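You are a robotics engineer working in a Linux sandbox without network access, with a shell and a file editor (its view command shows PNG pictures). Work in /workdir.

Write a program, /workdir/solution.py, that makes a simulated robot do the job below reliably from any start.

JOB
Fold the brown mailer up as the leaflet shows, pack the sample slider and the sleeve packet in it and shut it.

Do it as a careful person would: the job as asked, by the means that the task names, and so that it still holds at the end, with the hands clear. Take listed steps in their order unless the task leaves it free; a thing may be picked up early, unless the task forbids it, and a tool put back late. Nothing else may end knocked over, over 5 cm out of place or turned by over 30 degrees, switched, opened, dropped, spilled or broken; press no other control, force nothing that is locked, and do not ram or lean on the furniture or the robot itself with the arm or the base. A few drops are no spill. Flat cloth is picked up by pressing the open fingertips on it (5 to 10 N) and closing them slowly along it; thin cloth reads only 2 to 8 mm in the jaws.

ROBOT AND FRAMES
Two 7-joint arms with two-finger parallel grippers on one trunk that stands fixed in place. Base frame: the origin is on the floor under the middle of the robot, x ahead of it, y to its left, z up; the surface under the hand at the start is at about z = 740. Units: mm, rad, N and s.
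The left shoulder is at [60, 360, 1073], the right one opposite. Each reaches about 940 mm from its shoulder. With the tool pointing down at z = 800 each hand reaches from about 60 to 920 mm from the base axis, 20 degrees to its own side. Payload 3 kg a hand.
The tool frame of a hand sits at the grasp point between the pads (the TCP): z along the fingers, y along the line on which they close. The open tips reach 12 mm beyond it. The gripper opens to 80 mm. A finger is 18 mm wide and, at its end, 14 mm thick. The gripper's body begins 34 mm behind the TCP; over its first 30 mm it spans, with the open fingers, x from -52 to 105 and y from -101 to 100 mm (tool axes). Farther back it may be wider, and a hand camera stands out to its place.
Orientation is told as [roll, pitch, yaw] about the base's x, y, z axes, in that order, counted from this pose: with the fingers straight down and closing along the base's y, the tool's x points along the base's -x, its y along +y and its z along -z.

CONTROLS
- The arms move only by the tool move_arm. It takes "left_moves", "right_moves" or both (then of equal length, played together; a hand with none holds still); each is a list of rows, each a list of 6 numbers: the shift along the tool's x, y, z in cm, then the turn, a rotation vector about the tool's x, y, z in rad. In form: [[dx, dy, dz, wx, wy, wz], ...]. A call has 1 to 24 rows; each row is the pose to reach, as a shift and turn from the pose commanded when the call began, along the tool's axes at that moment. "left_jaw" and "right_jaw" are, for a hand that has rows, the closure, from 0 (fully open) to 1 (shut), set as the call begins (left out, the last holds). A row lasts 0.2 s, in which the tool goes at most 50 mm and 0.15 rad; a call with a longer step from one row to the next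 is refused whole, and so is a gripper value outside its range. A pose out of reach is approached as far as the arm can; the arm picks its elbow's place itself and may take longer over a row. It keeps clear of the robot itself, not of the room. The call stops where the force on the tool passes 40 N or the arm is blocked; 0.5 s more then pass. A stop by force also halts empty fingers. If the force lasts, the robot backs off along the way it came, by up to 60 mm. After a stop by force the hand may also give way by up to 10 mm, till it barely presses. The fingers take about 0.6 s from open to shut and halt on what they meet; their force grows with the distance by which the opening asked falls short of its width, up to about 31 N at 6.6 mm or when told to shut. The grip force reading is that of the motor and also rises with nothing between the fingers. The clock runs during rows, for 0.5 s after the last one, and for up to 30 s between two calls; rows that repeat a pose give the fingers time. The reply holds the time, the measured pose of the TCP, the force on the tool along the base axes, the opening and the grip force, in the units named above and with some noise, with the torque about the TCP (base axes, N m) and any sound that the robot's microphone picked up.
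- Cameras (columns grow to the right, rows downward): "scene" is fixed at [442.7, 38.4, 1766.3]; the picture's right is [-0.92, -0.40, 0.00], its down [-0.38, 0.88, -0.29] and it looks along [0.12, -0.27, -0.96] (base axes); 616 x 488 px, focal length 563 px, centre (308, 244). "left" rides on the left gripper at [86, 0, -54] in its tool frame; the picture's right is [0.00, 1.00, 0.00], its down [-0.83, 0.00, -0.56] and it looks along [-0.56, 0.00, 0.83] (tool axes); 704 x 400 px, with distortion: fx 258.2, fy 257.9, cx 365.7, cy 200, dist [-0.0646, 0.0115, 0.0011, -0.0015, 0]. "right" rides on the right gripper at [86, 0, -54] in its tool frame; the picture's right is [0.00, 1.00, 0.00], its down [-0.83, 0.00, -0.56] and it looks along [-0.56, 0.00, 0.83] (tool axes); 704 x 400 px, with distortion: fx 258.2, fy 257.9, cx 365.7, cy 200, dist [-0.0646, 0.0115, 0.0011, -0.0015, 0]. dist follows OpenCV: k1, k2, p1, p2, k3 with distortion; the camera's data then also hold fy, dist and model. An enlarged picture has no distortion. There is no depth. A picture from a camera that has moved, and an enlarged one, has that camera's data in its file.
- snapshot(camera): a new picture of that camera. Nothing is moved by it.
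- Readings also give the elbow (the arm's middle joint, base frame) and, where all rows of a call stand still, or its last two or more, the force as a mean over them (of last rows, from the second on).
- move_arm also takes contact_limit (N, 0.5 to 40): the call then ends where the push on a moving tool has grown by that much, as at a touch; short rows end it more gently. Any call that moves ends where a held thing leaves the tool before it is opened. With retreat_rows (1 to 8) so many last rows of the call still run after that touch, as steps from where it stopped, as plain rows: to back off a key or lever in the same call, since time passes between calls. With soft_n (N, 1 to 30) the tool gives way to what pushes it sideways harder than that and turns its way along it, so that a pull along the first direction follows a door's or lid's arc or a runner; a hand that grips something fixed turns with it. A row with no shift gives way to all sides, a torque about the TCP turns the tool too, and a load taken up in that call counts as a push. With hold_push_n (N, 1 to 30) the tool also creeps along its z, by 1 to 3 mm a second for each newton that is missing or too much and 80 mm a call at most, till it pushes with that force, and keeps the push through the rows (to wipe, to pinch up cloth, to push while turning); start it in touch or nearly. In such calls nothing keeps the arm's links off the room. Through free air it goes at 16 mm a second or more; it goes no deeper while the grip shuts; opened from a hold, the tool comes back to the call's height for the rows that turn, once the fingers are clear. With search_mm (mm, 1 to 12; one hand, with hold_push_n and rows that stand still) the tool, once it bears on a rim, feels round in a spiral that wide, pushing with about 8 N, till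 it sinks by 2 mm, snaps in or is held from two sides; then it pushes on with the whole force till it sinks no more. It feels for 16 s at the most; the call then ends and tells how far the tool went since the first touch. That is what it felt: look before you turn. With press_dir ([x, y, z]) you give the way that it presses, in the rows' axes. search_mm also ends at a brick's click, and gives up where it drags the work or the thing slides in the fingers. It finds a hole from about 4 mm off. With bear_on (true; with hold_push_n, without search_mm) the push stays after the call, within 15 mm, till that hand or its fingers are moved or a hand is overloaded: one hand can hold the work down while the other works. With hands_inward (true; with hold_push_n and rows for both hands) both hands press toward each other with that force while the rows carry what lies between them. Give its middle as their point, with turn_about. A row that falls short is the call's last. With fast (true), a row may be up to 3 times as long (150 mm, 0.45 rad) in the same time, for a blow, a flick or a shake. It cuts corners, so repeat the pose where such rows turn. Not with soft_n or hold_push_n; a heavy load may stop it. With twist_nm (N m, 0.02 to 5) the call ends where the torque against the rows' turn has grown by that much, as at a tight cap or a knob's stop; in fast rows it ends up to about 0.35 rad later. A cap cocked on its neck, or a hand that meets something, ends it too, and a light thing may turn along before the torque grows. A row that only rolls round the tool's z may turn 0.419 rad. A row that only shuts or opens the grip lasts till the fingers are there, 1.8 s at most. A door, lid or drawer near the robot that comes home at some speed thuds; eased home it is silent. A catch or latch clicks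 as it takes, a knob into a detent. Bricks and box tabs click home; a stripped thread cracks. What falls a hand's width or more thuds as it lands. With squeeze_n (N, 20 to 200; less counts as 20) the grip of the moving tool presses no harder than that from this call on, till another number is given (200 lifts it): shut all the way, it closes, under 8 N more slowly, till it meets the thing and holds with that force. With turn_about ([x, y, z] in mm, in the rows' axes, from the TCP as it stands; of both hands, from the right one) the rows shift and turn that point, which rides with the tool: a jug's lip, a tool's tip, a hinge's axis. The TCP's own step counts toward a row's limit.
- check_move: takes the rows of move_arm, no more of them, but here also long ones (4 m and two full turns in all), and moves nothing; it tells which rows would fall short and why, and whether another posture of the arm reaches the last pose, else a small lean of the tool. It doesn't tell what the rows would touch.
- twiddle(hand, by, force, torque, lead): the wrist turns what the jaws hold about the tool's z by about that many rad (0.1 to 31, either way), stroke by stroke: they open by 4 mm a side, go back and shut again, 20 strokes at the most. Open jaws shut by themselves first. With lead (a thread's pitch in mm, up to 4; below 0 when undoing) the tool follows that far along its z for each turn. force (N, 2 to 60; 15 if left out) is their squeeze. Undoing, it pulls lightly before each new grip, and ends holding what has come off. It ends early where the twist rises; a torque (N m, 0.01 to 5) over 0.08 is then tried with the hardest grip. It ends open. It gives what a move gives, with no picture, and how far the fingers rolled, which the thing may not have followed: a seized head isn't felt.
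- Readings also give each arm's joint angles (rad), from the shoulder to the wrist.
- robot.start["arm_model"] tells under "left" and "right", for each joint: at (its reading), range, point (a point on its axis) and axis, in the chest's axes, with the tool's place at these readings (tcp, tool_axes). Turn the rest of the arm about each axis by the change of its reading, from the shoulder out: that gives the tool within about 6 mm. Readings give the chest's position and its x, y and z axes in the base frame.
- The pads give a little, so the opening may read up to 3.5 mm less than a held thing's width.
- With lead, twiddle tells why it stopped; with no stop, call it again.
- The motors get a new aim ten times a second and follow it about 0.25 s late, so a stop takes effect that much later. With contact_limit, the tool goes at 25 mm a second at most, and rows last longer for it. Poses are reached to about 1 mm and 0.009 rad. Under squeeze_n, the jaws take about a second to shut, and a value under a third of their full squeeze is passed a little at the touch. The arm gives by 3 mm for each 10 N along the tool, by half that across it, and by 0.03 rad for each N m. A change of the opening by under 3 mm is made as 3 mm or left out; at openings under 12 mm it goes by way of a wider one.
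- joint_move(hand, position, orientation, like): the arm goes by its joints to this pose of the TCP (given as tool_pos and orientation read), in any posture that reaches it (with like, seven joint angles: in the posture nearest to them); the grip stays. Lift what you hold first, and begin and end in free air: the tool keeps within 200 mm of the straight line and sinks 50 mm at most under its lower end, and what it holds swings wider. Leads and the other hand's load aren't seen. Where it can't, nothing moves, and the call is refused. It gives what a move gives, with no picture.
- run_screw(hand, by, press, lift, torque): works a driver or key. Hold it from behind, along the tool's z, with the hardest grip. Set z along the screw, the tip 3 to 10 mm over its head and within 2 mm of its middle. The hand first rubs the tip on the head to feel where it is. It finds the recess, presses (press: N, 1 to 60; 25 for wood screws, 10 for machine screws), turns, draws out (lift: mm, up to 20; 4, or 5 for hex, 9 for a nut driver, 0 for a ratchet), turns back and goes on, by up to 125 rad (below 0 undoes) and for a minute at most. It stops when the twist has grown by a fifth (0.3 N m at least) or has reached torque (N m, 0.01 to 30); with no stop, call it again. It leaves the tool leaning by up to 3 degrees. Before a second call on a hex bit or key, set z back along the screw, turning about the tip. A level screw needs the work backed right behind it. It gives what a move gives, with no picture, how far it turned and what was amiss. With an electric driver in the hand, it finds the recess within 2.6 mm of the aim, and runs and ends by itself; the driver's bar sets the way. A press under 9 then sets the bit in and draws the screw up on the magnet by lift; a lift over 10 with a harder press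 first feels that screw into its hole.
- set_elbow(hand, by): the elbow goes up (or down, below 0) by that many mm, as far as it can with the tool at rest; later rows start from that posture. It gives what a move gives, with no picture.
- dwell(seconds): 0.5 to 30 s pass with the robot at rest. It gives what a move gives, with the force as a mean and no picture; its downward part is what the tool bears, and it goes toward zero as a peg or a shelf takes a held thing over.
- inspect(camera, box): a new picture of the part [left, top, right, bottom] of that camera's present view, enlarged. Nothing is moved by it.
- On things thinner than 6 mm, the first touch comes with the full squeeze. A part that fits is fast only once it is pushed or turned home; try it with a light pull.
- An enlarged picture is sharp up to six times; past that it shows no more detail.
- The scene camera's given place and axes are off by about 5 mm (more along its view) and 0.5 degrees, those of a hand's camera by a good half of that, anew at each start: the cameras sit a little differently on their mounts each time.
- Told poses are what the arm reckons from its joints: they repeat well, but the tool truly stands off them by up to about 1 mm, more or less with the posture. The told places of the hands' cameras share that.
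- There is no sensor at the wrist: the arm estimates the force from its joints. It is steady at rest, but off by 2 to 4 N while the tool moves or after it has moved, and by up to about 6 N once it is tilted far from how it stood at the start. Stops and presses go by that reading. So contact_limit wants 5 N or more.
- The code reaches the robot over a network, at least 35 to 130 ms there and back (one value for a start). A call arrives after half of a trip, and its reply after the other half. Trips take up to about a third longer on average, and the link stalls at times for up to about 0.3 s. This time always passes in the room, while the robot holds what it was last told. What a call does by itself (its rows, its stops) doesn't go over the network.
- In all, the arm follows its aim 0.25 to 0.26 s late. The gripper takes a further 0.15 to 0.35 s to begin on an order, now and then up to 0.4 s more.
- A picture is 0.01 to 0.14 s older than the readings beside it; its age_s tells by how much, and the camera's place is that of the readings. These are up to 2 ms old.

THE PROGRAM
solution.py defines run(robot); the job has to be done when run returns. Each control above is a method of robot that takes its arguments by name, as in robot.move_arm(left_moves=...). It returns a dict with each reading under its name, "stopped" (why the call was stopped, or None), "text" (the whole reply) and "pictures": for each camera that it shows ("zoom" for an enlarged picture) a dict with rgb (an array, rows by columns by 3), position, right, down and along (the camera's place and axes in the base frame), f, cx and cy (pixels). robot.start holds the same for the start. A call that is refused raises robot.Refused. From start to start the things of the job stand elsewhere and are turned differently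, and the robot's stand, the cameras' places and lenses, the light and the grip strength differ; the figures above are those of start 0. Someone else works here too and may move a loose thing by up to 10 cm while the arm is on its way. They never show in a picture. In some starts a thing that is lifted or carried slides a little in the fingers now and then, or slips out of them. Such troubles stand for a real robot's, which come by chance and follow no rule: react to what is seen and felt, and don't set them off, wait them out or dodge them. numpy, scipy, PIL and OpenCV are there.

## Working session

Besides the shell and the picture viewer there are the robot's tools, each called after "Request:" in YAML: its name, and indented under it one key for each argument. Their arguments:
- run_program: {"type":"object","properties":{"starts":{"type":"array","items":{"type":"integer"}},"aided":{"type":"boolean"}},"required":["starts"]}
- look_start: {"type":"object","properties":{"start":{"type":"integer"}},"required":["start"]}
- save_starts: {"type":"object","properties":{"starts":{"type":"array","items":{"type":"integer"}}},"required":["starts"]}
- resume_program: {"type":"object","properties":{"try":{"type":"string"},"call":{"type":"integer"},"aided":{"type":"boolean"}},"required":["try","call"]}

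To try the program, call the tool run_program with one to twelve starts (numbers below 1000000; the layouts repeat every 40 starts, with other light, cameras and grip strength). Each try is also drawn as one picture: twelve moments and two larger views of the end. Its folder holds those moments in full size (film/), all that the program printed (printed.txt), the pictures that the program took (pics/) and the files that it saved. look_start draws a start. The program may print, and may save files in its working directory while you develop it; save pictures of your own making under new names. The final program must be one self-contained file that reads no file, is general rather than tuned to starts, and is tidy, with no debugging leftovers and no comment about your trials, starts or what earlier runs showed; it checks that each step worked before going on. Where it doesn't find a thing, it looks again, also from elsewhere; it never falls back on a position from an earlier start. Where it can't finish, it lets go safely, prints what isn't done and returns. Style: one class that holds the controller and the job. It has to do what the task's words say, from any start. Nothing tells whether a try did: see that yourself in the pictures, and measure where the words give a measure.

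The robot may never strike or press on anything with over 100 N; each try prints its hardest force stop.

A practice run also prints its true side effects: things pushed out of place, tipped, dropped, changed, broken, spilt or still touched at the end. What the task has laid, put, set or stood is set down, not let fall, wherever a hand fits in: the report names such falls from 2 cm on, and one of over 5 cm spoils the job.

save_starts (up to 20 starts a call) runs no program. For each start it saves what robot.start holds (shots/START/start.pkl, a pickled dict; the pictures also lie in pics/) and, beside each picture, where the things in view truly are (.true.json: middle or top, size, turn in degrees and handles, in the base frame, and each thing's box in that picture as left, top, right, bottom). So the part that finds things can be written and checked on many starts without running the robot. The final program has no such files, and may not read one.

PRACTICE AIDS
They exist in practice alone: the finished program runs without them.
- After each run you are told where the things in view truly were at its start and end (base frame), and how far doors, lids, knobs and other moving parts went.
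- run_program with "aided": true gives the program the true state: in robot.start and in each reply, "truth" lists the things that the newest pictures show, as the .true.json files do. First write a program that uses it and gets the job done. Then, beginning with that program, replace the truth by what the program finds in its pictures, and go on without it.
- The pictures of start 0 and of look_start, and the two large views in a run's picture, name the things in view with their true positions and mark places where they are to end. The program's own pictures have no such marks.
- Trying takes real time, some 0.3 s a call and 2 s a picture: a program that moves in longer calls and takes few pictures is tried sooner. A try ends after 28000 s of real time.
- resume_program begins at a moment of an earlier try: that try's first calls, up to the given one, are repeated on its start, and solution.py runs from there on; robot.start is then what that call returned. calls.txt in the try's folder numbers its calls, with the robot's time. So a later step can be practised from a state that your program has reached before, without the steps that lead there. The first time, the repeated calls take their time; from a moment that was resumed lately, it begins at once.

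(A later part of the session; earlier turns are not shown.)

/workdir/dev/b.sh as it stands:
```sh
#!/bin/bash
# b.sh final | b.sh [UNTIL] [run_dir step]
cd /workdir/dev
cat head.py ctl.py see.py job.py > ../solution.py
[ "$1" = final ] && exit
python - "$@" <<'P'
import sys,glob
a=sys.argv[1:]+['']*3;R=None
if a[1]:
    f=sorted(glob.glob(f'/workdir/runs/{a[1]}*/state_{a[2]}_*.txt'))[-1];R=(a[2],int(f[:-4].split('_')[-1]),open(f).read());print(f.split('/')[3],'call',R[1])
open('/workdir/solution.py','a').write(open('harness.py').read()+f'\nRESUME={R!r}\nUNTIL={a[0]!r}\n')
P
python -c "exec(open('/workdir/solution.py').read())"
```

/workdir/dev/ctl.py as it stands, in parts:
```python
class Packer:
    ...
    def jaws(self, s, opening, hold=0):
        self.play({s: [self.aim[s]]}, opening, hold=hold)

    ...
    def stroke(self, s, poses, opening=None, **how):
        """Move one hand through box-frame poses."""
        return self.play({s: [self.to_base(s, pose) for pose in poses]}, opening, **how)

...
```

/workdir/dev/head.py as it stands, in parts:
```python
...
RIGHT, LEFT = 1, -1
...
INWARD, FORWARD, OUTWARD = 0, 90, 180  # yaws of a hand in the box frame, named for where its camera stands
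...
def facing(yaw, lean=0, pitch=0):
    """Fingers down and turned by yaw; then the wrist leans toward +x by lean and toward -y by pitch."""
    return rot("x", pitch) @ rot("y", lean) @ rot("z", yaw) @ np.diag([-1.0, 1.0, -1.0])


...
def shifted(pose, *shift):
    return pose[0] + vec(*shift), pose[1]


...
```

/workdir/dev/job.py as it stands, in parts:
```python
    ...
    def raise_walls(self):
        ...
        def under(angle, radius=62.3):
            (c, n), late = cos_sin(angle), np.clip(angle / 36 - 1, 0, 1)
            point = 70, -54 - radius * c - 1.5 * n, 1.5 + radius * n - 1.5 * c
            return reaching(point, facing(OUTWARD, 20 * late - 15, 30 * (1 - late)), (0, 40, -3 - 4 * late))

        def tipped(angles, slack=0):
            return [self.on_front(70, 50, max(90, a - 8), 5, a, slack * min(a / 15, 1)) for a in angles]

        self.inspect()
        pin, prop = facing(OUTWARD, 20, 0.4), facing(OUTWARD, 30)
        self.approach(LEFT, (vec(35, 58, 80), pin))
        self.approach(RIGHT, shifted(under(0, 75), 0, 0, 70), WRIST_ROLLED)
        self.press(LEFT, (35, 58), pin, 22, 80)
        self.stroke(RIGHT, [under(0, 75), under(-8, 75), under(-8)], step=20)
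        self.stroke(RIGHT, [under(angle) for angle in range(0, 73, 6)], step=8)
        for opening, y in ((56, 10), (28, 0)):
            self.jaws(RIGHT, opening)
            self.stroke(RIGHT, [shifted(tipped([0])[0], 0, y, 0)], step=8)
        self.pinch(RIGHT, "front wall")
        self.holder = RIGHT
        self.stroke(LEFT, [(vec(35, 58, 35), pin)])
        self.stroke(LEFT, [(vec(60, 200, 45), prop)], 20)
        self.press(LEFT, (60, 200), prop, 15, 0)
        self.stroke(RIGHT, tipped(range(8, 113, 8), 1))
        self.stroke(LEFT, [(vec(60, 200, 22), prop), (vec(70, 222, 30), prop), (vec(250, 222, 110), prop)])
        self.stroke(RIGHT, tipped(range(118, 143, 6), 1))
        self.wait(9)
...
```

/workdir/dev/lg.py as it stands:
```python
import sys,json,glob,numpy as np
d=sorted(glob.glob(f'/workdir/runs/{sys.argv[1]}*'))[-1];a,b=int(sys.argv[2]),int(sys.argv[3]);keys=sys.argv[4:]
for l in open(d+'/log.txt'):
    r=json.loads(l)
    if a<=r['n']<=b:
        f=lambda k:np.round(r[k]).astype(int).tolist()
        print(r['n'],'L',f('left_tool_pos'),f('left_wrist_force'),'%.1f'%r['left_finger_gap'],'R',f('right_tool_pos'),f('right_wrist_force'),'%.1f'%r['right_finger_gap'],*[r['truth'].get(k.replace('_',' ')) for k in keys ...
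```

Request:
resume_program:
  try: "runs/053_start6"
  call: 77
  aided: true

```text
start 6: the program ran to its end; ended at 158 s after 24 calls; force stops 1, the hardest at 40 N; side effects: sample box is still touched; sample box front is still touched; sample box back is still touched; picture: runs/054_start6/film.png
truly, at the start (base frame, mm): brown mailer middle [496.0, 14.0, 741.0], turned 90.0 degrees; sample slider middle [631.0, 370.0, 749.0], turned -123.0 degrees; brown mailer inside top [492.0, 14.0, 743.0], turned 90.0 degrees; sleeve packet middle [674.0, -159.0, 749.0], turned -146.0 degrees; brown mailer left front ear middle [580.0, -100.0, 741.0], turned to -0.0 degrees (shut 90.0, open 0.0); brown mailer left wall top middle [496.0, -146.0, 741.0], turned to 0.0 degrees (shut 90.0, open 0.0); brown mailer left inner wall middle [496.0, -180.0, 741.0], turned to 0.0 degrees (shut 90.0, open 0.0); brown mailer left outer wall middle [496.0, -111.0, 741.0], turned to -0.0 degrees (shut 90.0, open 0.0); brown mailer front wall middle [581.0, 14.0, 741.0], turned to 0.0 degrees (shut 90.0, open 0.0); brown mailer left back ear middle [412.0, -100.0, 741.0], turned to 0.0 degrees (shut 90.0, open 0.0); brown mailer right inner wall middle [496.0, 208.0, 741.0], turned to 0.0 degrees (shut 90.0, open 0.0); brown mailer right wall top middle [496.0, 174.0, 741.0], turned to 0.0 degrees (shut 90.0, open 0.0); brown mailer right front ear middle [580.0, 128.0, 741.0], turned to -0.0 degrees (shut 90.0, open 0.0); brown mailer right outer wall middle [496.0, 139.0, 741.0], turned to -0.0 degrees (shut 90.0, open 0.0); brown mailer back wall middle [410.0, 14.0, 741.0], turned to -0.0 degrees (shut 90.0, open 0.0); brown mailer right back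 ear middle [412.0, 128.0, 741.0], turned to -0.0 degrees (shut 90.0, open 0.0)
truly, at the end (base frame, mm): brown mailer middle [432.0, -1.0, 742.0], turned -85.0 degrees; sample slider middle [631.0, 370.0, 749.0], turned -123.0 degrees; brown mailer inside top [436.0, -1.0, 743.0], turned -85.0 degrees; sleeve packet middle [644.0, -269.0, 749.0], turned -147.0 degrees; brown mailer back wall middle [517.0, 6.0, 741.0], turned to 0.1 degrees (shut 90.0, open 0.0); brown mailer right front ear middle [375.0, -120.0, 769.0], turned to 1.0 degrees (shut 90.0, open 0.0); brown mailer front wall middle [365.0, -7.0, 770.0], turned to 66.0 degrees (shut 90.0, open 0.0); brown mailer left back ear middle [507.0, 119.0, 742.0], turned to 1.3 degrees (shut 90.0, open 0.0); brown mailer right outer wall middle [442.0, -126.0, 741.0], turned to -0.0 degrees (shut 90.0, open 0.0); brown mailer left outer wall middle [422.0, 123.0, 742.0], turned to 0.1 degrees (shut 90.0, open 0.0); brown mailer lid middle [601.0, 12.0, 742.0], turned to -0.0 degrees (shut 90.0, open 0.0); brown mailer right wall top middle [445.0, -161.0, 741.0], turned to 0.1 degrees (shut 90.0, open 0.0); brown mailer left lid wing middle [593.0, 117.0, 742.0], turned to 0.1 degrees (shut 90.0, open 0.0); brown mailer left wall top middle [419.0, 158.0, 742.0], turned to 0.1 degrees (shut 90.0, open 0.0); brown mailer left front ear middle [357.0, 107.0, 769.0], turned to 0.0 degrees (shut 90.0, open 0.0); brown mailer right back ear middle [525.0, -108.0, 742.0], turned to 0.0 degrees (shut 90.0, open 0.0)
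truly, parts that move: brown mailer left front ear turns from 90 (shut) to 0 (open) degrees: -0 at the start, -0 to -0 on the way, 0 at the end; brown mailer left wall top turns from 90 (shut) to 0 (open) degrees: 0 at the start, 0 to 0.1 on the way, 0.1 at the end; brown mailer left inner wall turns from 90 (shut) to 0 (open) degrees: 0 at the start, 0 to 0 on the way, 0 at the end; brown mailer left outer wall turns from 90 (shut) to 0 (open) degrees: -0 at the start, -0 to 0.1 on the way, 0.1 at the end; brown mailer front wall turns from 90 (shut) to 0 (open) degrees: 0 at the start, 0 to 84.5 on the way, 66 at the end; brown mailer left back ear turns from 90 (shut) to 0 (open) degrees: 0 at the start, 0 to 1.4 on the way, 1.3 at the end; brown mailer right inner wall turns from 90 (shut) to 0 (open) degrees: 0 at the start, 0 to 0 on the way, 0 at the end; brown mailer right wall top turns from 90 (shut) to 0 (open) degrees: 0 at the start, 0 to 0.1 on the way, 0.1 at the end
FAILED Setback('stopped in row 1 (right hand): the force on the tool passed its limit at 40 N (the readings are from after the stop); the commanded pose is now the measured one') at raise_walls:719 > pinch:244 > jaws:191 > play:178
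```

```bash
cd /workdir; cat runs/054_start6/dev.txt; python dev/lg.py 054 94 101 mailer front; ls runs | tail -30 | tr '\n' ' '; grep -l "pinch" runs/0[34]*/printed.txt | head
```

```text
#77 t118 == raise_walls edge 344.0
#85 t129     look  share 1.00
#85 t129 inspect  true-est(0.1 -0.2 z2 0.4) 
#101 t158   ! stopped in row 1 (right hand): the force on the tool passed its limit at 40 N (the readings are from after the stop); the commanded pose is now the measured one
#101 t158 FAILED Setback('stopped in row 1 (right hand): the force on the tool passed its limit at 40 N (the readings are from after the stop); the commanded pose is now the measured one') at raise_walls:719 > pinch:244 > jaws:191 > play:178 true-est(0.2 7.8 z2 3.4) front=68
94 L [480, 35, 757] [-4, 2, 21] 79.9 R [329, -73, 828] [0, 0, -2] 79.9 [422.0, -1.0, 741.0, -89.0] -0.0
95 L [480, 35, 757] [-5, 2, 21] 79.9 R [343, -73, 748] [-2, 0, -2] 79.9 [422.0, -1.0, 741.0, -89.0] -0.0
96 L [481, 34, 757] [-1, 1, 20] 79.9 R [386, -70, 794] [-5, -1, 5] 79.9 [424.0, -2.0, 741.0, -88.0] 67.9
97 L [481, 34, 757] [1, 0, 19] 79.9 R [386, -70, 797] [-4, -1, 12] 56.8 [424.0, -2.0, 741.0, -88.0] 79.0
98 L [481, 34, 757] [0, 0, 19] 79.9 R [378, -70, 795] [-4, -1, 11] 56.8 [424.0, -2.0, 741.0, -88.0] 70.4
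99 L [481, 34, 757] [1, 0, 19] 79.9 R [378, -70, 799] [-5, -1, 21] 28.7 [424.0, -2.0, 741.0, -88.0] 84.5
100 L [481, 34, 757] [1, 0, 19] 79.9 R [368, -71, 796] [-5, 0, 13] 28.8 [424.0, -2.0, 741.0, -88.0] 74.5
101 L [482, 34, 758] [-1, 1, 4] 79.9 R [368, -72, 797] [0, 0, -3] 24.4 [430.0, -1.0, 742.0, -86.0] 68.3
032_start6 033_start6 034_start6 035_start6 036_start6 037_start6 038_start6 039_start6 040_start6 041_start6 042_start6 043_start6 044_start6 045_start6 046_start6 047_start6 048_start6 049_start6 050_start6 051_start6 052_start0 052_start12 052_start14 052_start16 052_start18 052_start24 052_start29 052_start6 053_start6 054_start6 runs/035_start6/printed.txt
runs/036_start6/printed.txt
runs/038_start6/printed.txt
runs/039_start6/printed.txt
runs/046_start6/printed.txt
runs/047_start6/printed.txt
runs/048_start6/printed.txt
```

View /workdir/runs/054_start6/film.png

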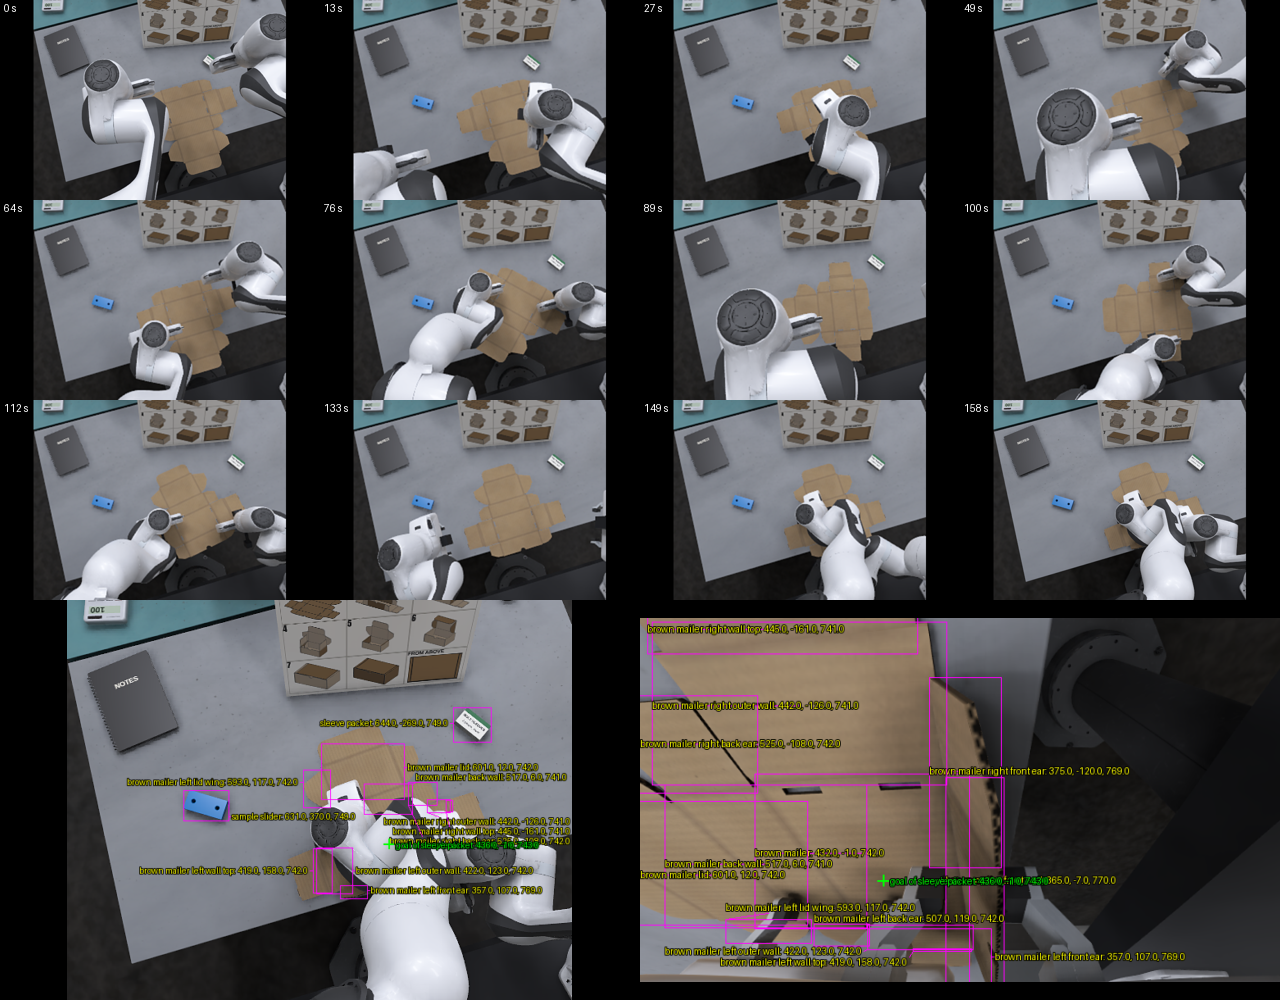

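```bash
cd /workdir; python - <<'E'
import re
p='dev/job.py';s=open(p).read()
s=s.replace('''        self.stroke(RIGHT, [under(angle) for angle in range(0, 73, 6)], step=8)
        for opening, y in ((56, 10), (28, 0)):
            self.jaws(RIGHT, opening)
            self.stroke(RIGHT, [shifted(tipped([0])[0], 0, y, 0)], step=8)
''','''        self.stroke(RIGHT, [under(angle) for angle in range(0, 97, 6)], step=8)
        for opening, y in ((58, 32), (36, 21), (14, 0)):
            self.jaws(RIGHT, opening)
            self.stroke(RIGHT, [shifted(tipped([0])[0], 0, y, 0)], step=8)
''')
open(p,'w').write(s)
E
dev/b.sh "" 053 raise_walls
```

```text
053_start6 call 77
```

Request:
resume_program:
  try: "runs/053_start6"
  call: 77
  aided: true

```text
start 6: the program ran to its end; ended at 152 s after 19 calls; force stops 0; side effects: sample box is still touched; sample box front is still touched; sample box back is still touched; picture: runs/055_start6/film.png
truly, at the start (base frame, mm): brown mailer middle [496.0, 14.0, 741.0], turned 90.0 degrees; sample slider middle [631.0, 370.0, 749.0], turned -123.0 degrees; brown mailer inside top [492.0, 14.0, 743.0], turned 90.0 degrees; sleeve packet middle [674.0, -159.0, 749.0], turned -146.0 degrees; brown mailer left front ear middle [580.0, -100.0, 741.0], turned to -0.0 degrees (shut 90.0, open 0.0); brown mailer left wall top middle [496.0, -146.0, 741.0], turned to 0.0 degrees (shut 90.0, open 0.0); brown mailer left inner wall middle [496.0, -180.0, 741.0], turned to 0.0 degrees (shut 90.0, open 0.0); brown mailer left outer wall middle [496.0, -111.0, 741.0], turned to -0.0 degrees (shut 90.0, open 0.0); brown mailer front wall middle [581.0, 14.0, 741.0], turned to 0.0 degrees (shut 90.0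, open 0.0); brown mailer left back ear middle [412.0, -100.0, 741.0], turned to 0.0 degrees (shut 90.0, open 0.0); brown mailer right inner wall middle [496.0, 208.0, 741.0], turned to 0.0 degrees (shut 90.0, open 0.0); brown mailer right wall top middle [496.0, 174.0, 741.0], turned to 0.0 degrees (shut 90.0, open 0.0); brown mailer right front ear middle [580.0, 128.0, 741.0], turned to -0.0 degrees (shut 90.0, open 0.0); brown mailer right outer wall middle [496.0, 139.0, 741.0], turned to -0.0 degrees (shut 90.0, open 0.0); brown mailer back wall middle [410.0, 14.0, 741.0], turned to -0.0 degrees (shut 90.0, open 0.0); brown mailer right back ear middle [412.0, 128.0, 741.0], turned to -0.0 degrees (shut 90.0, open 0.0)
truly, at the end (base frame, mm): brown mailer middle [424.0, -2.0, 741.0], turned -88.0 degrees; sample slider middle [631.0, 370.0, 749.0], turned -123.0 degrees; brown mailer inside top [428.0, -1.0, 743.0], turned -88.0 degrees; sleeve packet middle [644.0, -269.0, 749.0], turned -147.0 degrees; brown mailer back wall middle [510.0, 1.0, 741.0], turned to 0.0 degrees (shut 90.0, open 0.0); brown mailer right front ear middle [362.0, -117.0, 769.0], turned to 1.0 degrees (shut 90.0, open 0.0); brown mailer front wall middle [358.0, -4.0, 770.0], turned to 67.2 degrees (shut 90.0, open 0.0); brown mailer left back ear middle [505.0, 115.0, 742.0], turned to 1.4 degrees (shut 90.0, open 0.0); brown mailer right outer wall middle [428.0, -127.0, 741.0], turned to 0.0 degrees (shut 90.0, open 0.0); brown mailer left outer wall middle [420.0, 123.0, 742.0], turned to 0.0 degrees (shut 90.0, open 0.0); brown mailer right wall top middle [429.0, -161.0, 742.0], turned to 0.1 degrees (shut 90.0, open 0.0); brown mailer lid middle [593.0, 4.0, 742.0], turned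 to 0.0 degrees (shut 90.0, open 0.0); brown mailer left lid wing middle [590.0, 109.0, 742.0], turned to 0.0 degrees (shut 90.0, open 0.0); brown mailer left wall top middle [419.0, 158.0, 742.0], turned to 0.1 degrees (shut 90.0, open 0.0); brown mailer right back ear middle [512.0, -113.0, 742.0], turned to 0.0 degrees (shut 90.0, open 0.0); brown mailer right inner wall middle [430.0, -196.0, 742.0], turned to 0.0 degrees (shut 90.0, open 0.0)
truly, parts that move: brown mailer left front ear turns from 90 (shut) to 0 (open) degrees: -0 at the start, -0 to -0 on the way, 0 at the end; brown mailer left wall top turns from 90 (shut) to 0 (open) degrees: 0 at the start, 0 to 0.1 on the way, 0.1 at the end; brown mailer left inner wall turns from 90 (shut) to 0 (open) degrees: 0 at the start, 0 to 0 on the way, 0 at the end; brown mailer left outer wall turns from 90 (shut) to 0 (open) degrees: -0 at the start, -0 to -0 on the way, 0 at the end; brown mailer front wall turns from 90 (shut) to 0 (open) degrees: 0 at the start, 0 to 67.2 on the way, 67.2 at the end; brown mailer left back ear turns from 90 (shut) to 0 (open) degrees: 0 at the start, 0 to 1.4 on the way, 1.4 at the end; brown mailer right inner wall turns from 90 (shut) to 0 (open) degrees: 0 at the start, 0 to 0 on the way, 0 at the end; brown mailer right wall top turns from 90 (shut) to 0 (open) degrees: 0 at the start, 0 to 0.1 on the way, 0.1 at the end
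FAILED Setback('a pose is out of reach') at raise_walls:715 > stroke:213 > play:178
```

```bash
cd /workdir; cat runs/055_start6/dev.txt; python dev/lg.py 055 95 104 mailer front
```

```text
#77 t118 == raise_walls edge 344.0
#85 t128     look  share 0.99
#85 t128 inspect  true-est(0.2 0.1 z2 0.4) 
#96 t152   ! right hand out of reach, approached as far as the arm can: row 15 (row 15: the arm would meet the other arm; short by 6.0 mm and 0.0 rad)
#96 t152 FAILED Setback('a pose is out of reach') at raise_walls:715 > stroke:213 > play:178 true-est(1.2 2.1 z1 1.4) front=67
95 L [480, 35, 757] [-5, 2, 20] 79.9 R [343, -72, 749] [-1, 0, -2] 79.9 [422.0, -1.0, 741.0, -89.0] -0.0
96 L [481, 34, 757] [-1, 0, 18] 79.9 R [386, -71, 794] [-3, -2, 0] 79.9 [424.0, -2.0, 741.0, -88.0] 67.2
```

```bash
cd /workdir; python - <<'E'
import re
p='dev/job.py';s=open(p).read()
s=s.replace('''        self.stroke(RIGHT, [under(angle) for angle in range(0, 97, 6)], step=8)
        for opening, y in ((58, 32), (36, 21), (14, 0)):
            self.jaws(RIGHT, opening)
            self.stroke(RIGHT, [shifted(tipped([0])[0], 0, y, 0)], step=8)
''','''        grip = tipped([0])[0]
        self.stroke(RIGHT, [under(angle) for angle in range(0, 67, 6)] + [shifted(grip, 0, 13, 8.5)], step=8)
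        self.jaws(RIGHT, 16)
        self.stroke(RIGHT, [shifted(grip, 0, 11, 0), grip], step=8)
''').replace("(0, 40, -3 - 4 * late))","(0, 40, -3))").replace("np.clip(angle / 36 - 1, 0, 1)","np.clip(angle / 33 - 1, 0, 1)").replace("pin, prop = facing(OUTWARD, 20, 0.4), facing(OUTWARD, 30)","pin, prop = facing(OUTWARD, 28, 0.4), facing(OUTWARD, 30)")
open(p,'w').write(s)
E
dev/b.sh "" 053 raise_walls
```

```text
053_start6 call 77
```

Request:
resume_program:
  try: "runs/053_start6"
  call: 77
  aided: true

```text
start 6: the program ran to its end; ended at 391 s after 118 calls; force stops 0; side effects: sample box front is still touched; picture: runs/056_start6/film.png
truly, at the start (base frame, mm): brown mailer middle [496.0, 14.0, 741.0], turned 90.0 degrees; sample slider middle [631.0, 370.0, 749.0], turned -123.0 degrees; brown mailer inside top [492.0, 14.0, 743.0], turned 90.0 degrees; sleeve packet middle [674.0, -159.0, 749.0], turned -146.0 degrees; brown mailer left front ear middle [580.0, -100.0, 741.0], turned to -0.0 degrees (shut 90.0, open 0.0); brown mailer left wall top middle [496.0, -146.0, 741.0], turned to 0.0 degrees (shut 90.0, open 0.0); brown mailer left inner wall middle [496.0, -180.0, 741.0], turned to 0.0 degrees (shut 90.0, open 0.0); brown mailer left outer wall middle [496.0, -111.0, 741.0], turned to -0.0 degrees (shut 90.0, open 0.0); brown mailer front wall middle [581.0, 14.0, 741.0], turned to 0.0 degrees (shut 90.0, open 0.0); brown mailer left back ear middle [412.0, -100.0, 741.0], turned to 0.0 degrees (shut 90.0, open 0.0); brown mailer right inner wall middle [496.0, 208.0, 741.0], turned to 0.0 degrees (shut 90.0, open 0.0); brown mailer right wall top middle [496.0, 174.0, 741.0], turned to 0.0 degrees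 (shut 90.0, open 0.0); brown mailer right front ear middle [580.0, 128.0, 741.0], turned to -0.0 degrees (shut 90.0, open 0.0); brown mailer right outer wall middle [496.0, 139.0, 741.0], turned to -0.0 degrees (shut 90.0, open 0.0); brown mailer back wall middle [410.0, 14.0, 741.0], turned to -0.0 degrees (shut 90.0, open 0.0); brown mailer right back ear middle [412.0, 128.0, 741.0], turned to -0.0 degrees (shut 90.0, open 0.0)
truly, at the end (base frame, mm): brown mailer middle [425.0, -2.0, 741.0], turned -90.0 degrees; sample slider middle [631.0, 370.0, 749.0], turned -123.0 degrees; brown mailer inside top [429.0, -2.0, 743.0], turned -90.0 degrees; sleeve packet middle [644.0, -269.0, 749.0], turned -147.0 degrees; brown mailer left front ear middle [394.0, 87.0, 772.0], turned to 92.1 degrees (shut 90.0, open 0.0); brown mailer front wall middle [370.0, -2.0, 773.0], turned to 88.8 degrees (shut 90.0, open 0.0); brown mailer left outer wall middle [425.0, 123.0, 742.0], turned to 0.7 degrees (shut 90.0, open 0.0); brown mailer left back ear middle [461.0, 89.0, 775.0], turned to 88.2 degrees (shut 90.0, open 0.0); brown mailer left wall top middle [425.0, 158.0, 742.0], turned to 0.1 degrees (shut 90.0, open 0.0); brown mailer right wall top middle [426.0, -134.0, 794.0], turned to 45.6 degrees (shut 90.0, open 0.0); brown mailer right inner wall middle [426.0, -104.0, 806.0], turned to 66.2 degrees (shut 90.0, open 0.0); brown mailer right lid wing middle [502.0, -107.0, 855.0], turned to -1.2 degrees (shut 90.0, open 0.0); brown mailer left inner wall middle [424.0, 192.0, 743.0], turned to -0.0 degrees (shut 90.0, open 0.0); brown mailer back wall middle [485.0, -2.0, 773.0], turned to 79.4 degrees (shut 90.0, open 0.0); brown mailer right outer wall middle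 [426.0, -115.0, 766.0], turned to 51.5 degrees (shut 90.0, open 0.0); brown mailer right back ear middle [462.0, -93.0, 775.0], turned to 87.3 degrees (shut 90.0, open 0.0)
truly, parts that move: brown mailer left front ear turns from 90 (shut) to 0 (open) degrees: -0 at the start, -0 to 160.7 on the way, 92.1 at the end; brown mailer left wall top turns from 90 (shut) to 0 (open) degrees: 0 at the start, 0 to 0.1 on the way, 0.1 at the end; brown mailer left inner wall turns from 90 (shut) to 0 (open) degrees: 0 at the start, 0 to 0 on the way, -0 at the end; brown mailer left outer wall turns from 90 (shut) to 0 (open) degrees: -0 at the start, -0 to 7.9 on the way, 0.7 at the end; brown mailer front wall turns from 90 (shut) to 0 (open) degrees: 0 at the start, -3.2 to 93.5 on the way, 88.8 at the end; brown mailer left back ear turns from 90 (shut) to 0 (open) degrees: 0 at the start, -0.4 to 161.3 on the way, 88.2 at the end; brown mailer right inner wall turns from 90 (shut) to 0 (open) degrees: 0 at the start, 0 to 111.9 on the way, 66.2 at the end; brown mailer right wall top turns from 90 (shut) to 0 (open) degrees: 0 at the start, 0 to 82 on the way, 45.6 at the end
FAILED Setback("the right wall's tabs did not click home") at right_side:937 > fold_side:820
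```

```bash
cd /workdir; cat runs/056_start6/dev.txt; python dev/lg.py 056 94 101 mailer front
```

```text
#77 t118 == raise_walls edge 344.0
#85 t129     look  share 1.00
#85 t129 inspect  true-est(0.4 -0.1 z2 0.4) 
#99 t158 pinch 1 front wall true-est(0.4 0.9 z1 0.4) front=89
#115 t195     look front=90(89) back=68(68) share 0.67
#115 t195 inspect  true-est(-1.0 0.4 z1 0.8) back=68
#115 t195 raise_walls  true-est(-1.0 0.4 z1 0.8) 
#115 t195 == left_ears edge 344.0
#133 t250     look Lfe=75(92) Lbe=79(93) share 0.69
#133 t250 inspect  true-est(-1.1 0.4 z2 0.7) Lbe=93 Lfe=92
#140 t264 pinch -1 front wall true-est(-1.1 0.4 z2 -0.3) front=84
#143 t268 hand_over  true-est(-1.1 0.4 z2 -0.3) back=70
#147 t273     look Lfe=75(92) Lbe=79(93) share 0.73
#147 t273 inspect  true-est(0.1 -1.0 z2 -0.0) 
#147 t273 == right_ears edge 344.0
#165 t328     look Rfe=74(88) Rbe=80(92) Lfe=75(92) Lbe=79(92) share 0.70
#165 t328 inspect  true-est(0.1 -1.4 z2 -0.1) Rbe=92 Rfe=88 back=68
#165 t328 == right_side edge 344.0
#171 t345 square_up 1 true-est(0.1 -2.4 z1 -0.1) back=85 front=92
#195 t391 FAILED Setback("the right wall's tabs did not click home") at right_side:937 > fold_side:820 true-est(1.1 -1.4 z2 -0.1) Rinner=66 Rtop=46 Router=52 Rbe=87 back=79 front=89 Lbe=88
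94 L [480, 35, 758] [-3, 1, 22] 79.9 R [329, -73, 828] [0, 1, -1] 79.9 [422.0, -1.0, 741.0, -89.0] -0.0
95 L [480, 35, 758] [-3, 1, 22] 79.9 R [343, -72, 749] [-2, 0, -3] 79.9 [422.0, -1.0, 741.0, -89.0] -0.0
96 L [481, 35, 758] [0, -1, 20] 79.9 R [381, -71, 800] [-2, 2, -3] 79.9 [423.0, -1.0, 741.0, -89.0] 63.4
97 L [481, 35, 758] [0, -1, 20] 79.9 R [380, -71, 801] [-1, 0, 0] 16.5 [423.0, -1.0, 741.0, -89.0] 93.5
98 L [481, 35, 758] [0, -1, 20] 79.9 R [369, -72, 792] [-1, -2, -3] 16.2 [423.0, -1.0, 741.0, -89.0] 81.2
99 L [481, 35, 758] [0, -1, 21] 79.9 R [369, -71, 792] [-1, 1, -2] 2.7 [423.0, -1.0, 741.0, -89.0] 88.8
100 L [480, 35, 775] [2, -1, 1] 79.9 R [369, -71, 792] [0, 1, 0] 2.7 [423.0, -2.0, 742.0, -89.0] 88.8
101 L [621, 61, 785] [-2, 0, 2] 19.9 R [369, -71, 792] [0, 0, 2] 2.7 [423.0, -2.0, 742.0, -90.0] 88.9
```

```bash
cd /workdir; python dev/lg.py 056 101 113 mailer front back lid; grep -l "145" runs/0[34]*/printed.txt | tail -3; grep -E "^ *(\S+ )?(112|145|back|pinch)" $(grep -l "145" runs/0[34]*/printed.txt | head -2) | cut -c1-250 | head -12
```

```text
101 L [621, 61, 785] [-2, 0, 2] 19.9 R [369, -71, 792] [0, 0, 2] 2.7 [423.0, -2.0, 742.0, -90.0] 88.9 0.3 0.0
102 L [622, 61, 771] [1, 1, 3] 19.9 R [369, -71, 792] [0, 1, 1] 2.7 [423.0, -2.0, 742.0, -90.0] 88.9 0.3 0.0
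103 L [621, 61, 761] [0, 0, 4] 19.9 R [369, -71, 792] [1, 0, 0] 2.7 [423.0, -2.0, 742.0, -90.0] 88.9 0.3 0.0
104 L [621, 61, 758] [-4, 1, 15] 19.9 R [369, -71, 792] [2, 0, 0] 2.7 [423.0, -2.0, 742.0, -90.0] 88.7 0.4 -0.0
105 L [624, 63, 758] [1, 1, 12] 19.5 R [529, -69, 893] [3, 0, 7] 2.7 [498.0, -1.0, 793.0, -89.0] -3.0 107.7 0.3
106 L [642, 252, 850] [0, -2, 2] 19.9 R [529, -69, 893] [4, 0, 8] 2.7 [498.0, -1.0, 793.0, -89.0] -3.0 107.7 0.2
107 L [642, 252, 850] [0, 0, 2] 19.9 R [597, -69, 849] [6, 2, 8] 2.7 [520.0, 0.0, 779.0, -90.0] -3.2 137.5 1.5
108 L [642, 252, 850] [0, 0, 2] 19.9 R [597, -69, 849] [6, 1, 8] 2.7 [520.0, 0.0, 779.0, -90.0] -3.1 137.5 1.3
109 L [642, 252, 850] [1, 0, 2] 19.9 R [369, -72, 792] [-1, 0, 1] 2.7 [423.0, -2.0, 742.0, -89.0] 88.4 68.2 0.2
110 L [642, 252, 850] [1, 0, 2] 19.9 R [369, -71, 791] [-1, -2, 8] 2.7 [423.0, -2.0, 741.0, -89.0] 89.2 68.3 0.1
111 L [642, 252, 850] [1, 0, 2] 19.9 R [369, -71, 791] [0, -1, 7] 2.7 [423.0, -2.0, 741.0, -89.0] 89.2 68.3 0.1
112 L [430, 289, 960] [0, 0, 0] 19.9 R [369, -71, 791] [-1, -1, 14] 2.7 [423.0, -1.0, 741.0, -89.0] 89.4 68.3 0.1
113 L [348, 178, 1089] [-1, -2, 1] 19.9 R [369, -71, 791] [-1, -1, 13] 2.7 [424.0, -1.0, 741.0, -89.0] 89.4 68.3 0.1
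runs/036_start6/printed.txt
runs/038_start6/printed.txt
runs/039_start6/printed.txt
```

```bash
cd /workdir; grep -n "145" runs/036_start6/printed.txt | cut -c1-300 | head -5; for r in runs/0[23]*_start6; do if grep -qE "(^| )145 " $r/printed.txt; then echo $r; grep -E "(^| )(112|145|back) " $r/printed.txt | cut -c1-260 | head -4; fi; done | tail -24; grep -n "def note" -A14 dev/lib.py; grep -n "def view" -A6 dev/lib.py
```

```text
6:[145] t=97 box=[1.0, 4.0, 2.0],-87.0 L F[0, 0, 2] g20 e450 R F[-2, 3, 1] g0 e-361 
90:    def note(s,tag,parts=None):
91-        l=s.last;A={k:v['now'] for k,v in s.truth.items() if 'now' in v and v['at']==l['time'] and (abs(v['now']-s.seen.get(k,0))>1.5 if parts is None else any(p in k for p in parts))}
92-        s.seen.update(A)
93-        sh=lambda k:k.replace('right ','R.').replace('left ','L.').replace(' wall','').replace(' flap','').replace('lid w','w')
94-        t=s.truth['brown mailer']
95-        print(f"[{tag}] t={l['time']:.0f} box={np.round(s.B(np.array(t['centre'])),1).tolist()},{t['yaw']:.1f}",*['%s F%s g%.0f'%(h[0].upper(),np.round(s.Rb.T@s.force(h)).astype(int).tolist(),l[h+'_finger_gap'])+(' e%.0f'%l[h+'_elbow'][1] if h+'_elbow' in l else '') for h in('left','right')],' '.join(f'{sh(k)}={v:.0f}' for k,v in A.items()))
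96-        if type(s.r).__name__=='Rep': print('      ',re.sub(r'[LR].(wall top|outer|inner)\|[LR].[a-z]* ear [0-9.]*(, )?','',s.r.contacts()))
97-    def view(s,*a,**k):
98-        if type(s.r).__name__=='Rep': s.r.view(*a,**k)
97:    def view(s,*a,**k):
98-        if type(s.r).__name__=='Rep': s.r.view(*a,**k)
```

```bash
cd /workdir; grep -hE "^\[(112|145|back|pinch|lifted|ears|upright|up)" runs/03[2-6]_start6/printed.txt | cut -c1-220 | head -24; sed -n 66,125p dev/st.py
```

```text
[lifted] t=86 box=[1.0, 1.0, 2.0],-89.0 L F[-2, -1, 18] g80 R F[-1, -3, -6] g80 front=63
[pinch] t=91 box=[1.0, 1.0, 1.0],-89.0 L F[-2, -1, 18] g80 R F[0, 1, -1] g3 front=54
[up] t=100 box=[2.0, 2.0, 1.0],-90.0 L F[-1, -3, 14] g20 R F[0, 1, 2] g3 front=77
[112] t=101 box=[2.0, 2.0, 1.0],-90.0 L F[-1, -3, 14] g20 R F[0, 1, 2] g3 
[145] t=104 box=[2.0, 1.0, 1.0],-90.0 L F[1, -1, 2] g20 R F[0, 0, 3] g3 
[lifted] t=81 box=[1.0, 5.0, 1.0],-87.0 L F[1, 3, 13] g80 e306 R F[-2, 2, -2] g80 e-319 
[pinch] t=84 box=[1.0, 5.0, 1.0],-87.0 L F[0, 2, 14] g80 e306 R F[0, 1, 1] g0 e-307 
[112] t=93 box=[1.0, 4.0, 2.0],-87.0 L F[-2, -4, 15] g20 e362 R F[-1, 2, 1] g0 e-387 
[145] t=97 box=[1.0, 4.0, 2.0],-87.0 L F[0, 0, 2] g20 e450 R F[-2, 3, 1] g0 e-361 
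[back] t=117 box=[1.0, 4.0, 2.0],-87.0 L F[0, 0, 1] g20 e450 R F[0, 2, -2] g0 e-295 
[upright] t=236 box=[-1.0, 23.0, 2.0],-88.0 L F[1, 1, 2] g0 e240 R F[-1, 7, -1] g80 e-403 
def ears(c,s):
    g=lambda x,y,z=32:tip((x,y,z),U0,46.5)
    jump(c,s,*g(165,-80,100));jaw(c,s,0)
    trace(c,s,[g(165,-80),g(126,-75),g(124,-50),g(114,-33),g(98,-24),g(78,-20),g(60,-21),g(50,-26)],'f',step=10)
    c.take(c.r.dwell(seconds=3))
    trace(c,s,[g(60,-21),g(78,-20),g(98,-22),g(125,-22),g(190,-22,90)],'f-off',step=15)
    f=lambda x,y,z=28:tip((x,y,z),lean(38),-21.5)
    path(c,s,[f(190,88,90)],jaw=1-30/80)
    trace(c,s,[f(170,88),f(126,88),f(126,60),f(120,40),f(111,20),f(140,30),f(180,40)],'b1',step=12)
    F=rot('x',22)@U0
    g=lambda x,y,z=33:tip((x,y,z),F,46.5)
    path(c,s,[f(200,30,80),g(175,30,70)],jaw=0)
    trace(c,s,[g(158,30),g(155,60),g(138,58),g(124,40),g(106,24),g(92,20),g(78,22),g(62,30),g(52,38)],'b2',step=10)
    c.take(c.r.dwell(seconds=3))
    trace(c,s,[g(62,30),g(78,22),g(102,18),g(125,18),g(190,20,90)],'b2-off',step=15)
def deep(psi): return wallgrip(0,psi,76,29.5,0)
def swap(c,s,pose):
    "hand s takes over the front wall"
    p,R=pose;jump(c,s,p+V(15,0,80),R);jaw(c,s,0.8)
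    path(c,s,[(p+V(0,0,55),R),pose],step=15);path(c,s,[pose],jaw=1,hold=4);c.note('both')
    p,R=held(c,-s);jaw(c,-s,0.8);path(c,-s,[(p+V(0,0,60),R),(p+V(150,0,110),R)]);bear(c,s);c.note('swapped')
def pitch(c,s,a,**k):
    "turn the held front wall inward by a degrees"
    base=held(c,s);n=int(np.ceil(abs(a)/4));path(c,s,[turned(base,'x',-a*i/n,(0,-54,0)) for i in range(1,n+1)],**k)
def held(c,s): return mirror(s,c.B(c.cmd[HN[s]][0]),c.Rb.T@c.cmd[HN[s]][1])
def turned(pose,axis,a,o):
    p,R=pose;Q=rot(axis,a);return V(*o)+Q@(p-V(*o)),Q@R
def upright(c,s):
    "pull the lid forward by its wing so that the back wall stands"
    f=lambda x,y,z=84:tip((x,y,z),rot('y',72)@frame([0,0,-1],[-1,0,0]),40)
    jump(c,s,*f(190,105));jaw(c,s,0)
    trace(c,s,[f(107,105),f(107,43)],'upright',step=12)
    pitch(c,-s,7.5);c.note('clamped')
    trace(c,s,[f(107,75),f(122,100,110),f(122,145,115),f(122,120,115),f(190,120,115)],'let go',step=15)
def rolled(a,pose):
    p,R=pose;Q=rot('y',a);o=V(93.3,0,0);return o+Q@(p-o),Q@R
def L(x,z,t,g): R=rot('y',t)@U0;return V(x,0,z)-R@V(0,-g/2,12.3),R
def side(c,s):
    H=HN[-s];base=mirror(-s,c.B(c.pose(H)[0]),R0)[0],held(c,-s)[1]
    jump(c,s,*L(260,80,40,80));jaw(c,s,0)
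    path(c,-s,[base]+[rolled(a,base) for a in (2,4,6,8)]);c.note('rolled')
    trace(c,s,[L(250,16,40,80),L(205,16,40,80)],'under',step=15)
    path(c,-s,[rolled(a,base) for a in (6,4,2,0)]);bear(c,-s,12);c.note('down')
    arc=lambda a,r:L(93.3+r*cs(a)[0]+2*cs(a)[1],1.5+r*cs(a)[1]-2*cs(a)[0],40,80)
    trace(c,s,[arc(a,110) for a in (20,35,50,65,80,95)],'lift',step=15)
    c.take(c.r.dwell(seconds=2))
    trace(c,s,[arc(75,110),arc(55,112),L(185,130,40,80),L(230,130,40,80)],'loose',step=20)
def rollover(c,s,ease=True):
    G=42;path(c,s,[L(240,130,40,80)])
    path(c,s,[L(240,50,55,G)],jaw=1-G/80,hold=3)
    trace(c,s,[L(190,40,55,G),L(150,40,55,G),L(120,40,55,G),L(96,40,55,G),L(95.5,40,40,G),L(95.5,40,25,G),L(95.5,40,12,G),L(95.5,36,0,G),L(95.5,23,0,G)],'roll',step=10,astep=0.08)
    for g in (32,22,12):
        path(c,s,[L(95.5,23,0,g)],jaw=1-g/80,hold=3);c.note('g%d'%g)
    path(c,s,[L(95,23,0,9.8)],jaw=1,hold=4);c.note('shut')
    if ease: pitch(c,-s,-3)
    path(c,s,[L(95,23,0,9.8)],jaw=1-8.5/80,hold=5)
    path(c,s,[L(95,14,0,9.8)],step=1.3);c.note('pressed')
    path(c,s,[L(95,23,0,9.8)],step=4)
    jaw(c,s,0.7);c.note('opened');path(c,s,[L(95,100,0,9.8),L(200,130,0,9.8)]);c.note('left it')
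def take(c,s,pose):
```

```bash
cd /workdir; grep -HE "back=" runs/03[3-9]_start6/printed.txt runs/04[0-4]_start6/printed.txt | cut -c6-200 | head -24; grep -HE "ear=" runs/03[3-9]_start6/printed.txt | cut -c6-200 | head -14; python dev/lg.py 056 168 195 back front right_outer right_top right_inner right_front_ear right_back_ear | sed 's/L \[[^R]*//'
```

```text
037_start6/printed.txt:[a2] t=80 box=[-1.0, 3.0, 1.0],-89.0 L F[0, 1, 13] g80 e306 R F[2, -2, -2] g80 e-178 back=0 front=2
037_start6/printed.txt:[a4] t=80 box=[-1.0, 3.0, 1.0],-89.0 L F[-1, 1, 14] g80 e306 R F[1, -3, -2] g80 e-179 back=0 front=4
037_start6/printed.txt:[a6] t=81 box=[0.0, 3.0, 1.0],-89.0 L F[-1, 1, 14] g80 e306 R F[-1, -3, -3] g80 e-184 back=0 front=5
037_start6/printed.txt:[a8] t=82 box=[0.0, 3.0, 1.0],-89.0 L F[-1, 1, 14] g80 e306 R F[0, -1, -4] g80 e-187 back=0 front=6
037_start6/printed.txt:[a12] t=83 box=[0.0, 4.0, 1.0],-88.0 L F[0, 1, 13] g80 e306 R F[1, -1, -4] g80 e-193 back=0 front=8
037_start6/printed.txt:[a16] t=84 box=[0.0, 5.0, 2.0],-88.0 L F[-1, 2, 14] g80 e306 R F[0, -3, -4] g80 e-203 back=0 front=10
037_start6/printed.txt:[a24] t=85 box=[0.0, 6.0, 1.0],-87.0 L F[0, 2, 14] g80 e305 R F[0, 0, -2] g80 e-219 back=0 front=-0
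038_start6/printed.txt:[112] t=92 box=[8.0, 77.0, 53.0],-89.0 L F[-1, 2, 11] g19 e362 R F[1, 4, 13] g3 e-429 front=-3 back=107
038_start6/printed.txt:[145] t=97 box=[9.0, 95.0, 39.0],-90.0 L F[1, 0, 2] g20 e449 R F[1, 7, 12] g3 e-379 R.outer=-2 back=138 lid=2
038_start6/printed.txt:[back] t=112 box=[8.0, 2.0, 1.0],-90.0 L F[0, -1, 0] g20 e449 R F[1, 2, 8] g3 e-328 R.outer=0 front=89 back=68 lid=0
038_start6/printed.txt:[b1] t=141 box=[7.0, 1.0, 1.0],-90.0 L F[2, -1, 4] g30 e505 R F[1, 1, 8] g3 e-328 back=79 L.back ear=28
038_start6/printed.txt:[b2] t=146 box=[6.0, 1.0, 2.0],-90.0 L F[-1, 0, 4] g80 e490 R F[1, 2, -1] g3 e-324 back=77
038_start6/printed.txt:[b2-off] t=158 box=[6.0, 1.0, 2.0],-90.0 L F[2, -1, 2] g80 e642 R F[0, 2, 0] g3 e-324 back=75
038_start6/printed.txt:[f] t=184 box=[-36.0, 37.0, 1.0],-71.0 L F[-1, 0, 11] g16 e280 R F[1, 0, -1] g80 e-318 front=76 back=73 L.front ear=152
039_start6/printed.txt:[112] t=94 box=[3.0, 76.0, 53.0],-89.0 L F[-2, 3, 12] g19 e363 R F[0, 2, 6] g3 e-360 front=-2 back=107
039_start6/printed.txt:[145] t=98 box=[3.0, 98.0, 39.0],-90.0 L F[0, 0, 1] g20 e450 R F[0, 5, 8] g3 e-332 R.outer=-2 back=137
039_start6/printed.txt:[back] t=113 box=[3.0, 1.0, 2.0],-90.0 L F[0, -1, 0] g20 e450 R F[-1, 0, 8] g3 e-307 R.outer=1 front=89 back=68
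039_start6/printed.txt:[b1] t=142 box=[-1.0, 0.0, 2.0],-90.0 L F[1, 0, 2] g30 e502 R F[3, 0, 10] g3 e-307 back=79 L.back ear=34
040_start6/printed.txt:[f] t=129 box=[1.0, 2.0, 1.0],-91.0 L F[-2, 1, 1] g80 e317 R F[2, 2, 6] g3 e-307 front=89 back=69 L.front ear=160
040_start6/printed.txt:[b1] t=144 box=[-1.0, 0.0, 1.0],-90.0 L F[3, -2, 1] g30 e557 R F[2, 1, 9] g3 e-306 back=79 L.back ear=33
040_start6/printed.txt:[b2] t=155 box=[0.0, 1.0, 1.0],-90.0 L F[-2, 0, 2] g80 e162 R F[3, 0, 11] g3 e-306 back=70 L.back ear=161
040_start6/printed.txt:[b2-off] t=162 box=[-1.0, 1.0, 1.0],-90.0 L F[2, 1, 1] g80 e280 R F[1, 1, 6] g3 e-306 back=69
040_start6/printed.txt:[b2] t=224 box=[-1.0, 2.0, 2.0],-89.0 L F[1, 0, 9] g3 e227 R F[0, 0, -3] g80 e-164 R.back ear=160 back=71
040_start6/printed.txt:[let go] t=249 box=[0.0, 0.0, 2.0],-90.0 L F[1, -1, 8] g3 e251 R F[-1, 6, -2] g80 e-344 back=87 R.wing=-1
038_start6/printed.txt:[f] t=123 box=[8.0, 2.0, 1.0],-90.0 L F[-2, 2, 1] g80 e320 R F[2, 1, 13] g3 e-327 L.front ear=159
038_start6/printed.txt:[f-off] t=130 box=[8.0, 1.0, 1.0],-90.0 L F[2, 2, 0] g80 e333 R F[2, 1, 11] g3 e-328 L.front ear=91
038_start6/printed.txt:[b1] t=141 box=[7.0, 1.0, 1.0],-90.0 L F[2, -1, 4] g30 e505 R F[1, 1, 8] g3 e-328 back=79 L.back ear=28
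038_start6/printed.txt:[both] t=168 box=[8.0, 4.0, 2.0],-91.0 L F[1, -1, -1] g21 e281 R F[-1, 4, 1] g3 e-277 front=84 L.front ear=94
038_start6/printed.txt:[swapped] t=173 box=[7.0, 3.0, 1.0],-90.0 L F[-1, 2, 12] g16 e280 R F[-1, 2, -2] g16 e-538 L.front ear=92
038_start6/printed.txt:[f] t=184 box=[-36.0, 37.0, 1.0],-71.0 L F[-1, 0, 11] g16 e280 R F[1, 0, -1] g80 e-318 front=76 back=73 L.front ear=152
038_start6/printed.txt:[b1] t=202 box=[-37.0, 40.0, 2.0],-71.0 L F[-1, -1, 12] g16 e280 R F[-1, 5, -1] g30 e-503 R.front ear=-26 front=72
038_start6/printed.txt:[b2] t=214 box=[-36.0, 47.0, 5.0],-73.0 L F[1, 1, 2] g16 e279 R F[0, -1, -1] g65 e-162 R.front ear=-21 front=51 L.front ear=91
038_start6/printed.txt:[down] t=248 box=[-34.0, 59.0, 5.0],-76.0 L F[1, -1, 5] g16 e280 R F[-2, 4, -2] g80 e-400 R.front ear=-14 front=37 L.outer=2
038_start6/printed.txt:[roll] t=269 box=[-43.0, 67.0, 12.0],-79.0 L F[1, 0, 3] g16 e280 R F[1, -1, 0] g42 e-167 R.front ear=-6 front=34
038_start6/printed.txt:[pressed] t=278 box=[-43.0, 53.0, 14.0],-78.0 L F[1, 1, 0] g16 e274 R F[0, -1, -1] g0 e-169 R.front ear=-5
038_start6/printed.txt:[opened] t=280 box=[-41.0, 52.0, 2.0],-79.0 L F[1, 1, 1] g16 e275 R F[0, 1, 0] g24 e-172 R.front ear=-7 front=36
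039_start6/printed.txt:[f] t=125 box=[0.0, 2.0, 1.0],-90.0 L F[-2, 1, 1] g80 e320 R F[2, 0, 7] g3 e-307 L.front ear=160
039_start6/printed.txt:[f-off] t=131 box=[0.0, 1.0, 1.0],-90.0 L F[1, 1, 1] g80 e335 R F[0, 2, 7] g3 e-307 L.front ear=92
168 R [492, -198, 827] [6, 0, -1] 79.9 68.0 84.2 0.3 0.0 -0.0 None 92.3
169 R [430, -116, 826] [8, 0, -1] 79.9 None 84.4 0.3 0.0 -0.0 88.5 92.3
170 R [430, -115, 827] [7, 0, -1] 79.9 None 91.8 0.3 0.0 -0.0 88.5 92.3
171 R [507, -198, 858] [6, 0, 0] 79.9 85.0 91.7 None 0.0 -0.0 None 92.3
172 R [430, -290, 960] [6, 2, -1] 79.9 84.8 91.6 0.3 None None 88.5 92.3
173 R [430, -291, 960] [2, 0, -1] 79.9 84.7 91.6 0.3 None None 88.5 92.3
174 R [427, -238, 855] [4, 0, -2] 79.9 84.7 91.6 0.3 0.0 -0.0 None None
175 R [426, -238, 855] [4, 0, -1] 79.9 82.1 91.0 0.3 0.0 -0.0 88.5 None
176 R [426, -183, 791] [4, 0, -1] 79.9 82.1 91.1 0.3 0.0 -0.0 88.5 92.3
177 R [426, -183, 791] [4, 0, -2] 79.9 None 91.1 9.5 4.4 3.8 88.5 92.3
178 R [426, -183, 791] [5, 0, -2] 79.9 None 91.1 9.7 4.6 4.0 88.5 92.3
179 R [426, -183, 792] [5, 0, -2] 79.9 None 91.2 9.7 4.7 4.0 88.5 92.3
180 R [426, -64, 887] [4, 0, -1] 79.9 None 91.2 90.1 6.7 6.0 None 92.3
181 R [426, -64, 887] [4, 0, -1] 79.9 None 91.2 90.4 6.2 5.5 None 92.3
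182 R [426, -218, 906] [3, -1, -1] 79.9 82.0 91.3 None 1.3 1.4 88.6 None
183 R [427, -239, 815] [5, 1, -1] 42.0 81.8 91.3 46.5 1.3 1.4 88.5 None
184 R [427, -81, 801] [2, -1, 2] 42.1 81.4 91.2 90.6 77.6 29.1 96.6 94.2
185 R [426, -74, 776] [0, 1, 1] 42.1 82.1 91.2 90.2 81.7 61.2 89.7 93.8
186 R [426, -80, 776] [0, -2, 1] 32.6 82.3 91.2 88.8 81.8 70.5 89.4 89.8
187 R [426, -86, 776] [1, -5, 0] 20.6 82.6 91.2 90.1 82.0 83.3 89.6 92.1
188 R [426, -90, 777] [3, 0, 2] 14.1 82.0 91.2 89.4 72.6 100.4 89.5 89.5
189 R [426, -91, 777] [0, -3, 4] 9.0 81.9 91.2 90.2 68.3 111.7 89.7 89.8
190 R [426, -91, 777] [-1, -3, 6] 9.0 81.9 88.8 90.2 68.2 111.7 89.8 89.8
191 R [426, -92, 777] [1, -1, 0] 9.0 81.9 88.8 90.0 68.3 111.7 89.6 89.6
192 R [426, -91, 777] [-7, -8, 29] 9.0 81.9 88.7 90.3 68.0 111.9 89.9 89.9
193 R [426, -91, 777] [-1, -4, 6] 9.0 81.9 88.7 90.3 68.1 111.8 89.8 89.9
194 R [426, -91, 777] [1, 1, -1] 24.1 81.6 88.8 89.2 67.5 101.2 89.4 89.3
195 R [426, -196, 882] [0, 2, -1] 23.9 79.4 88.8 51.5 45.6 66.2 None 87.3
```

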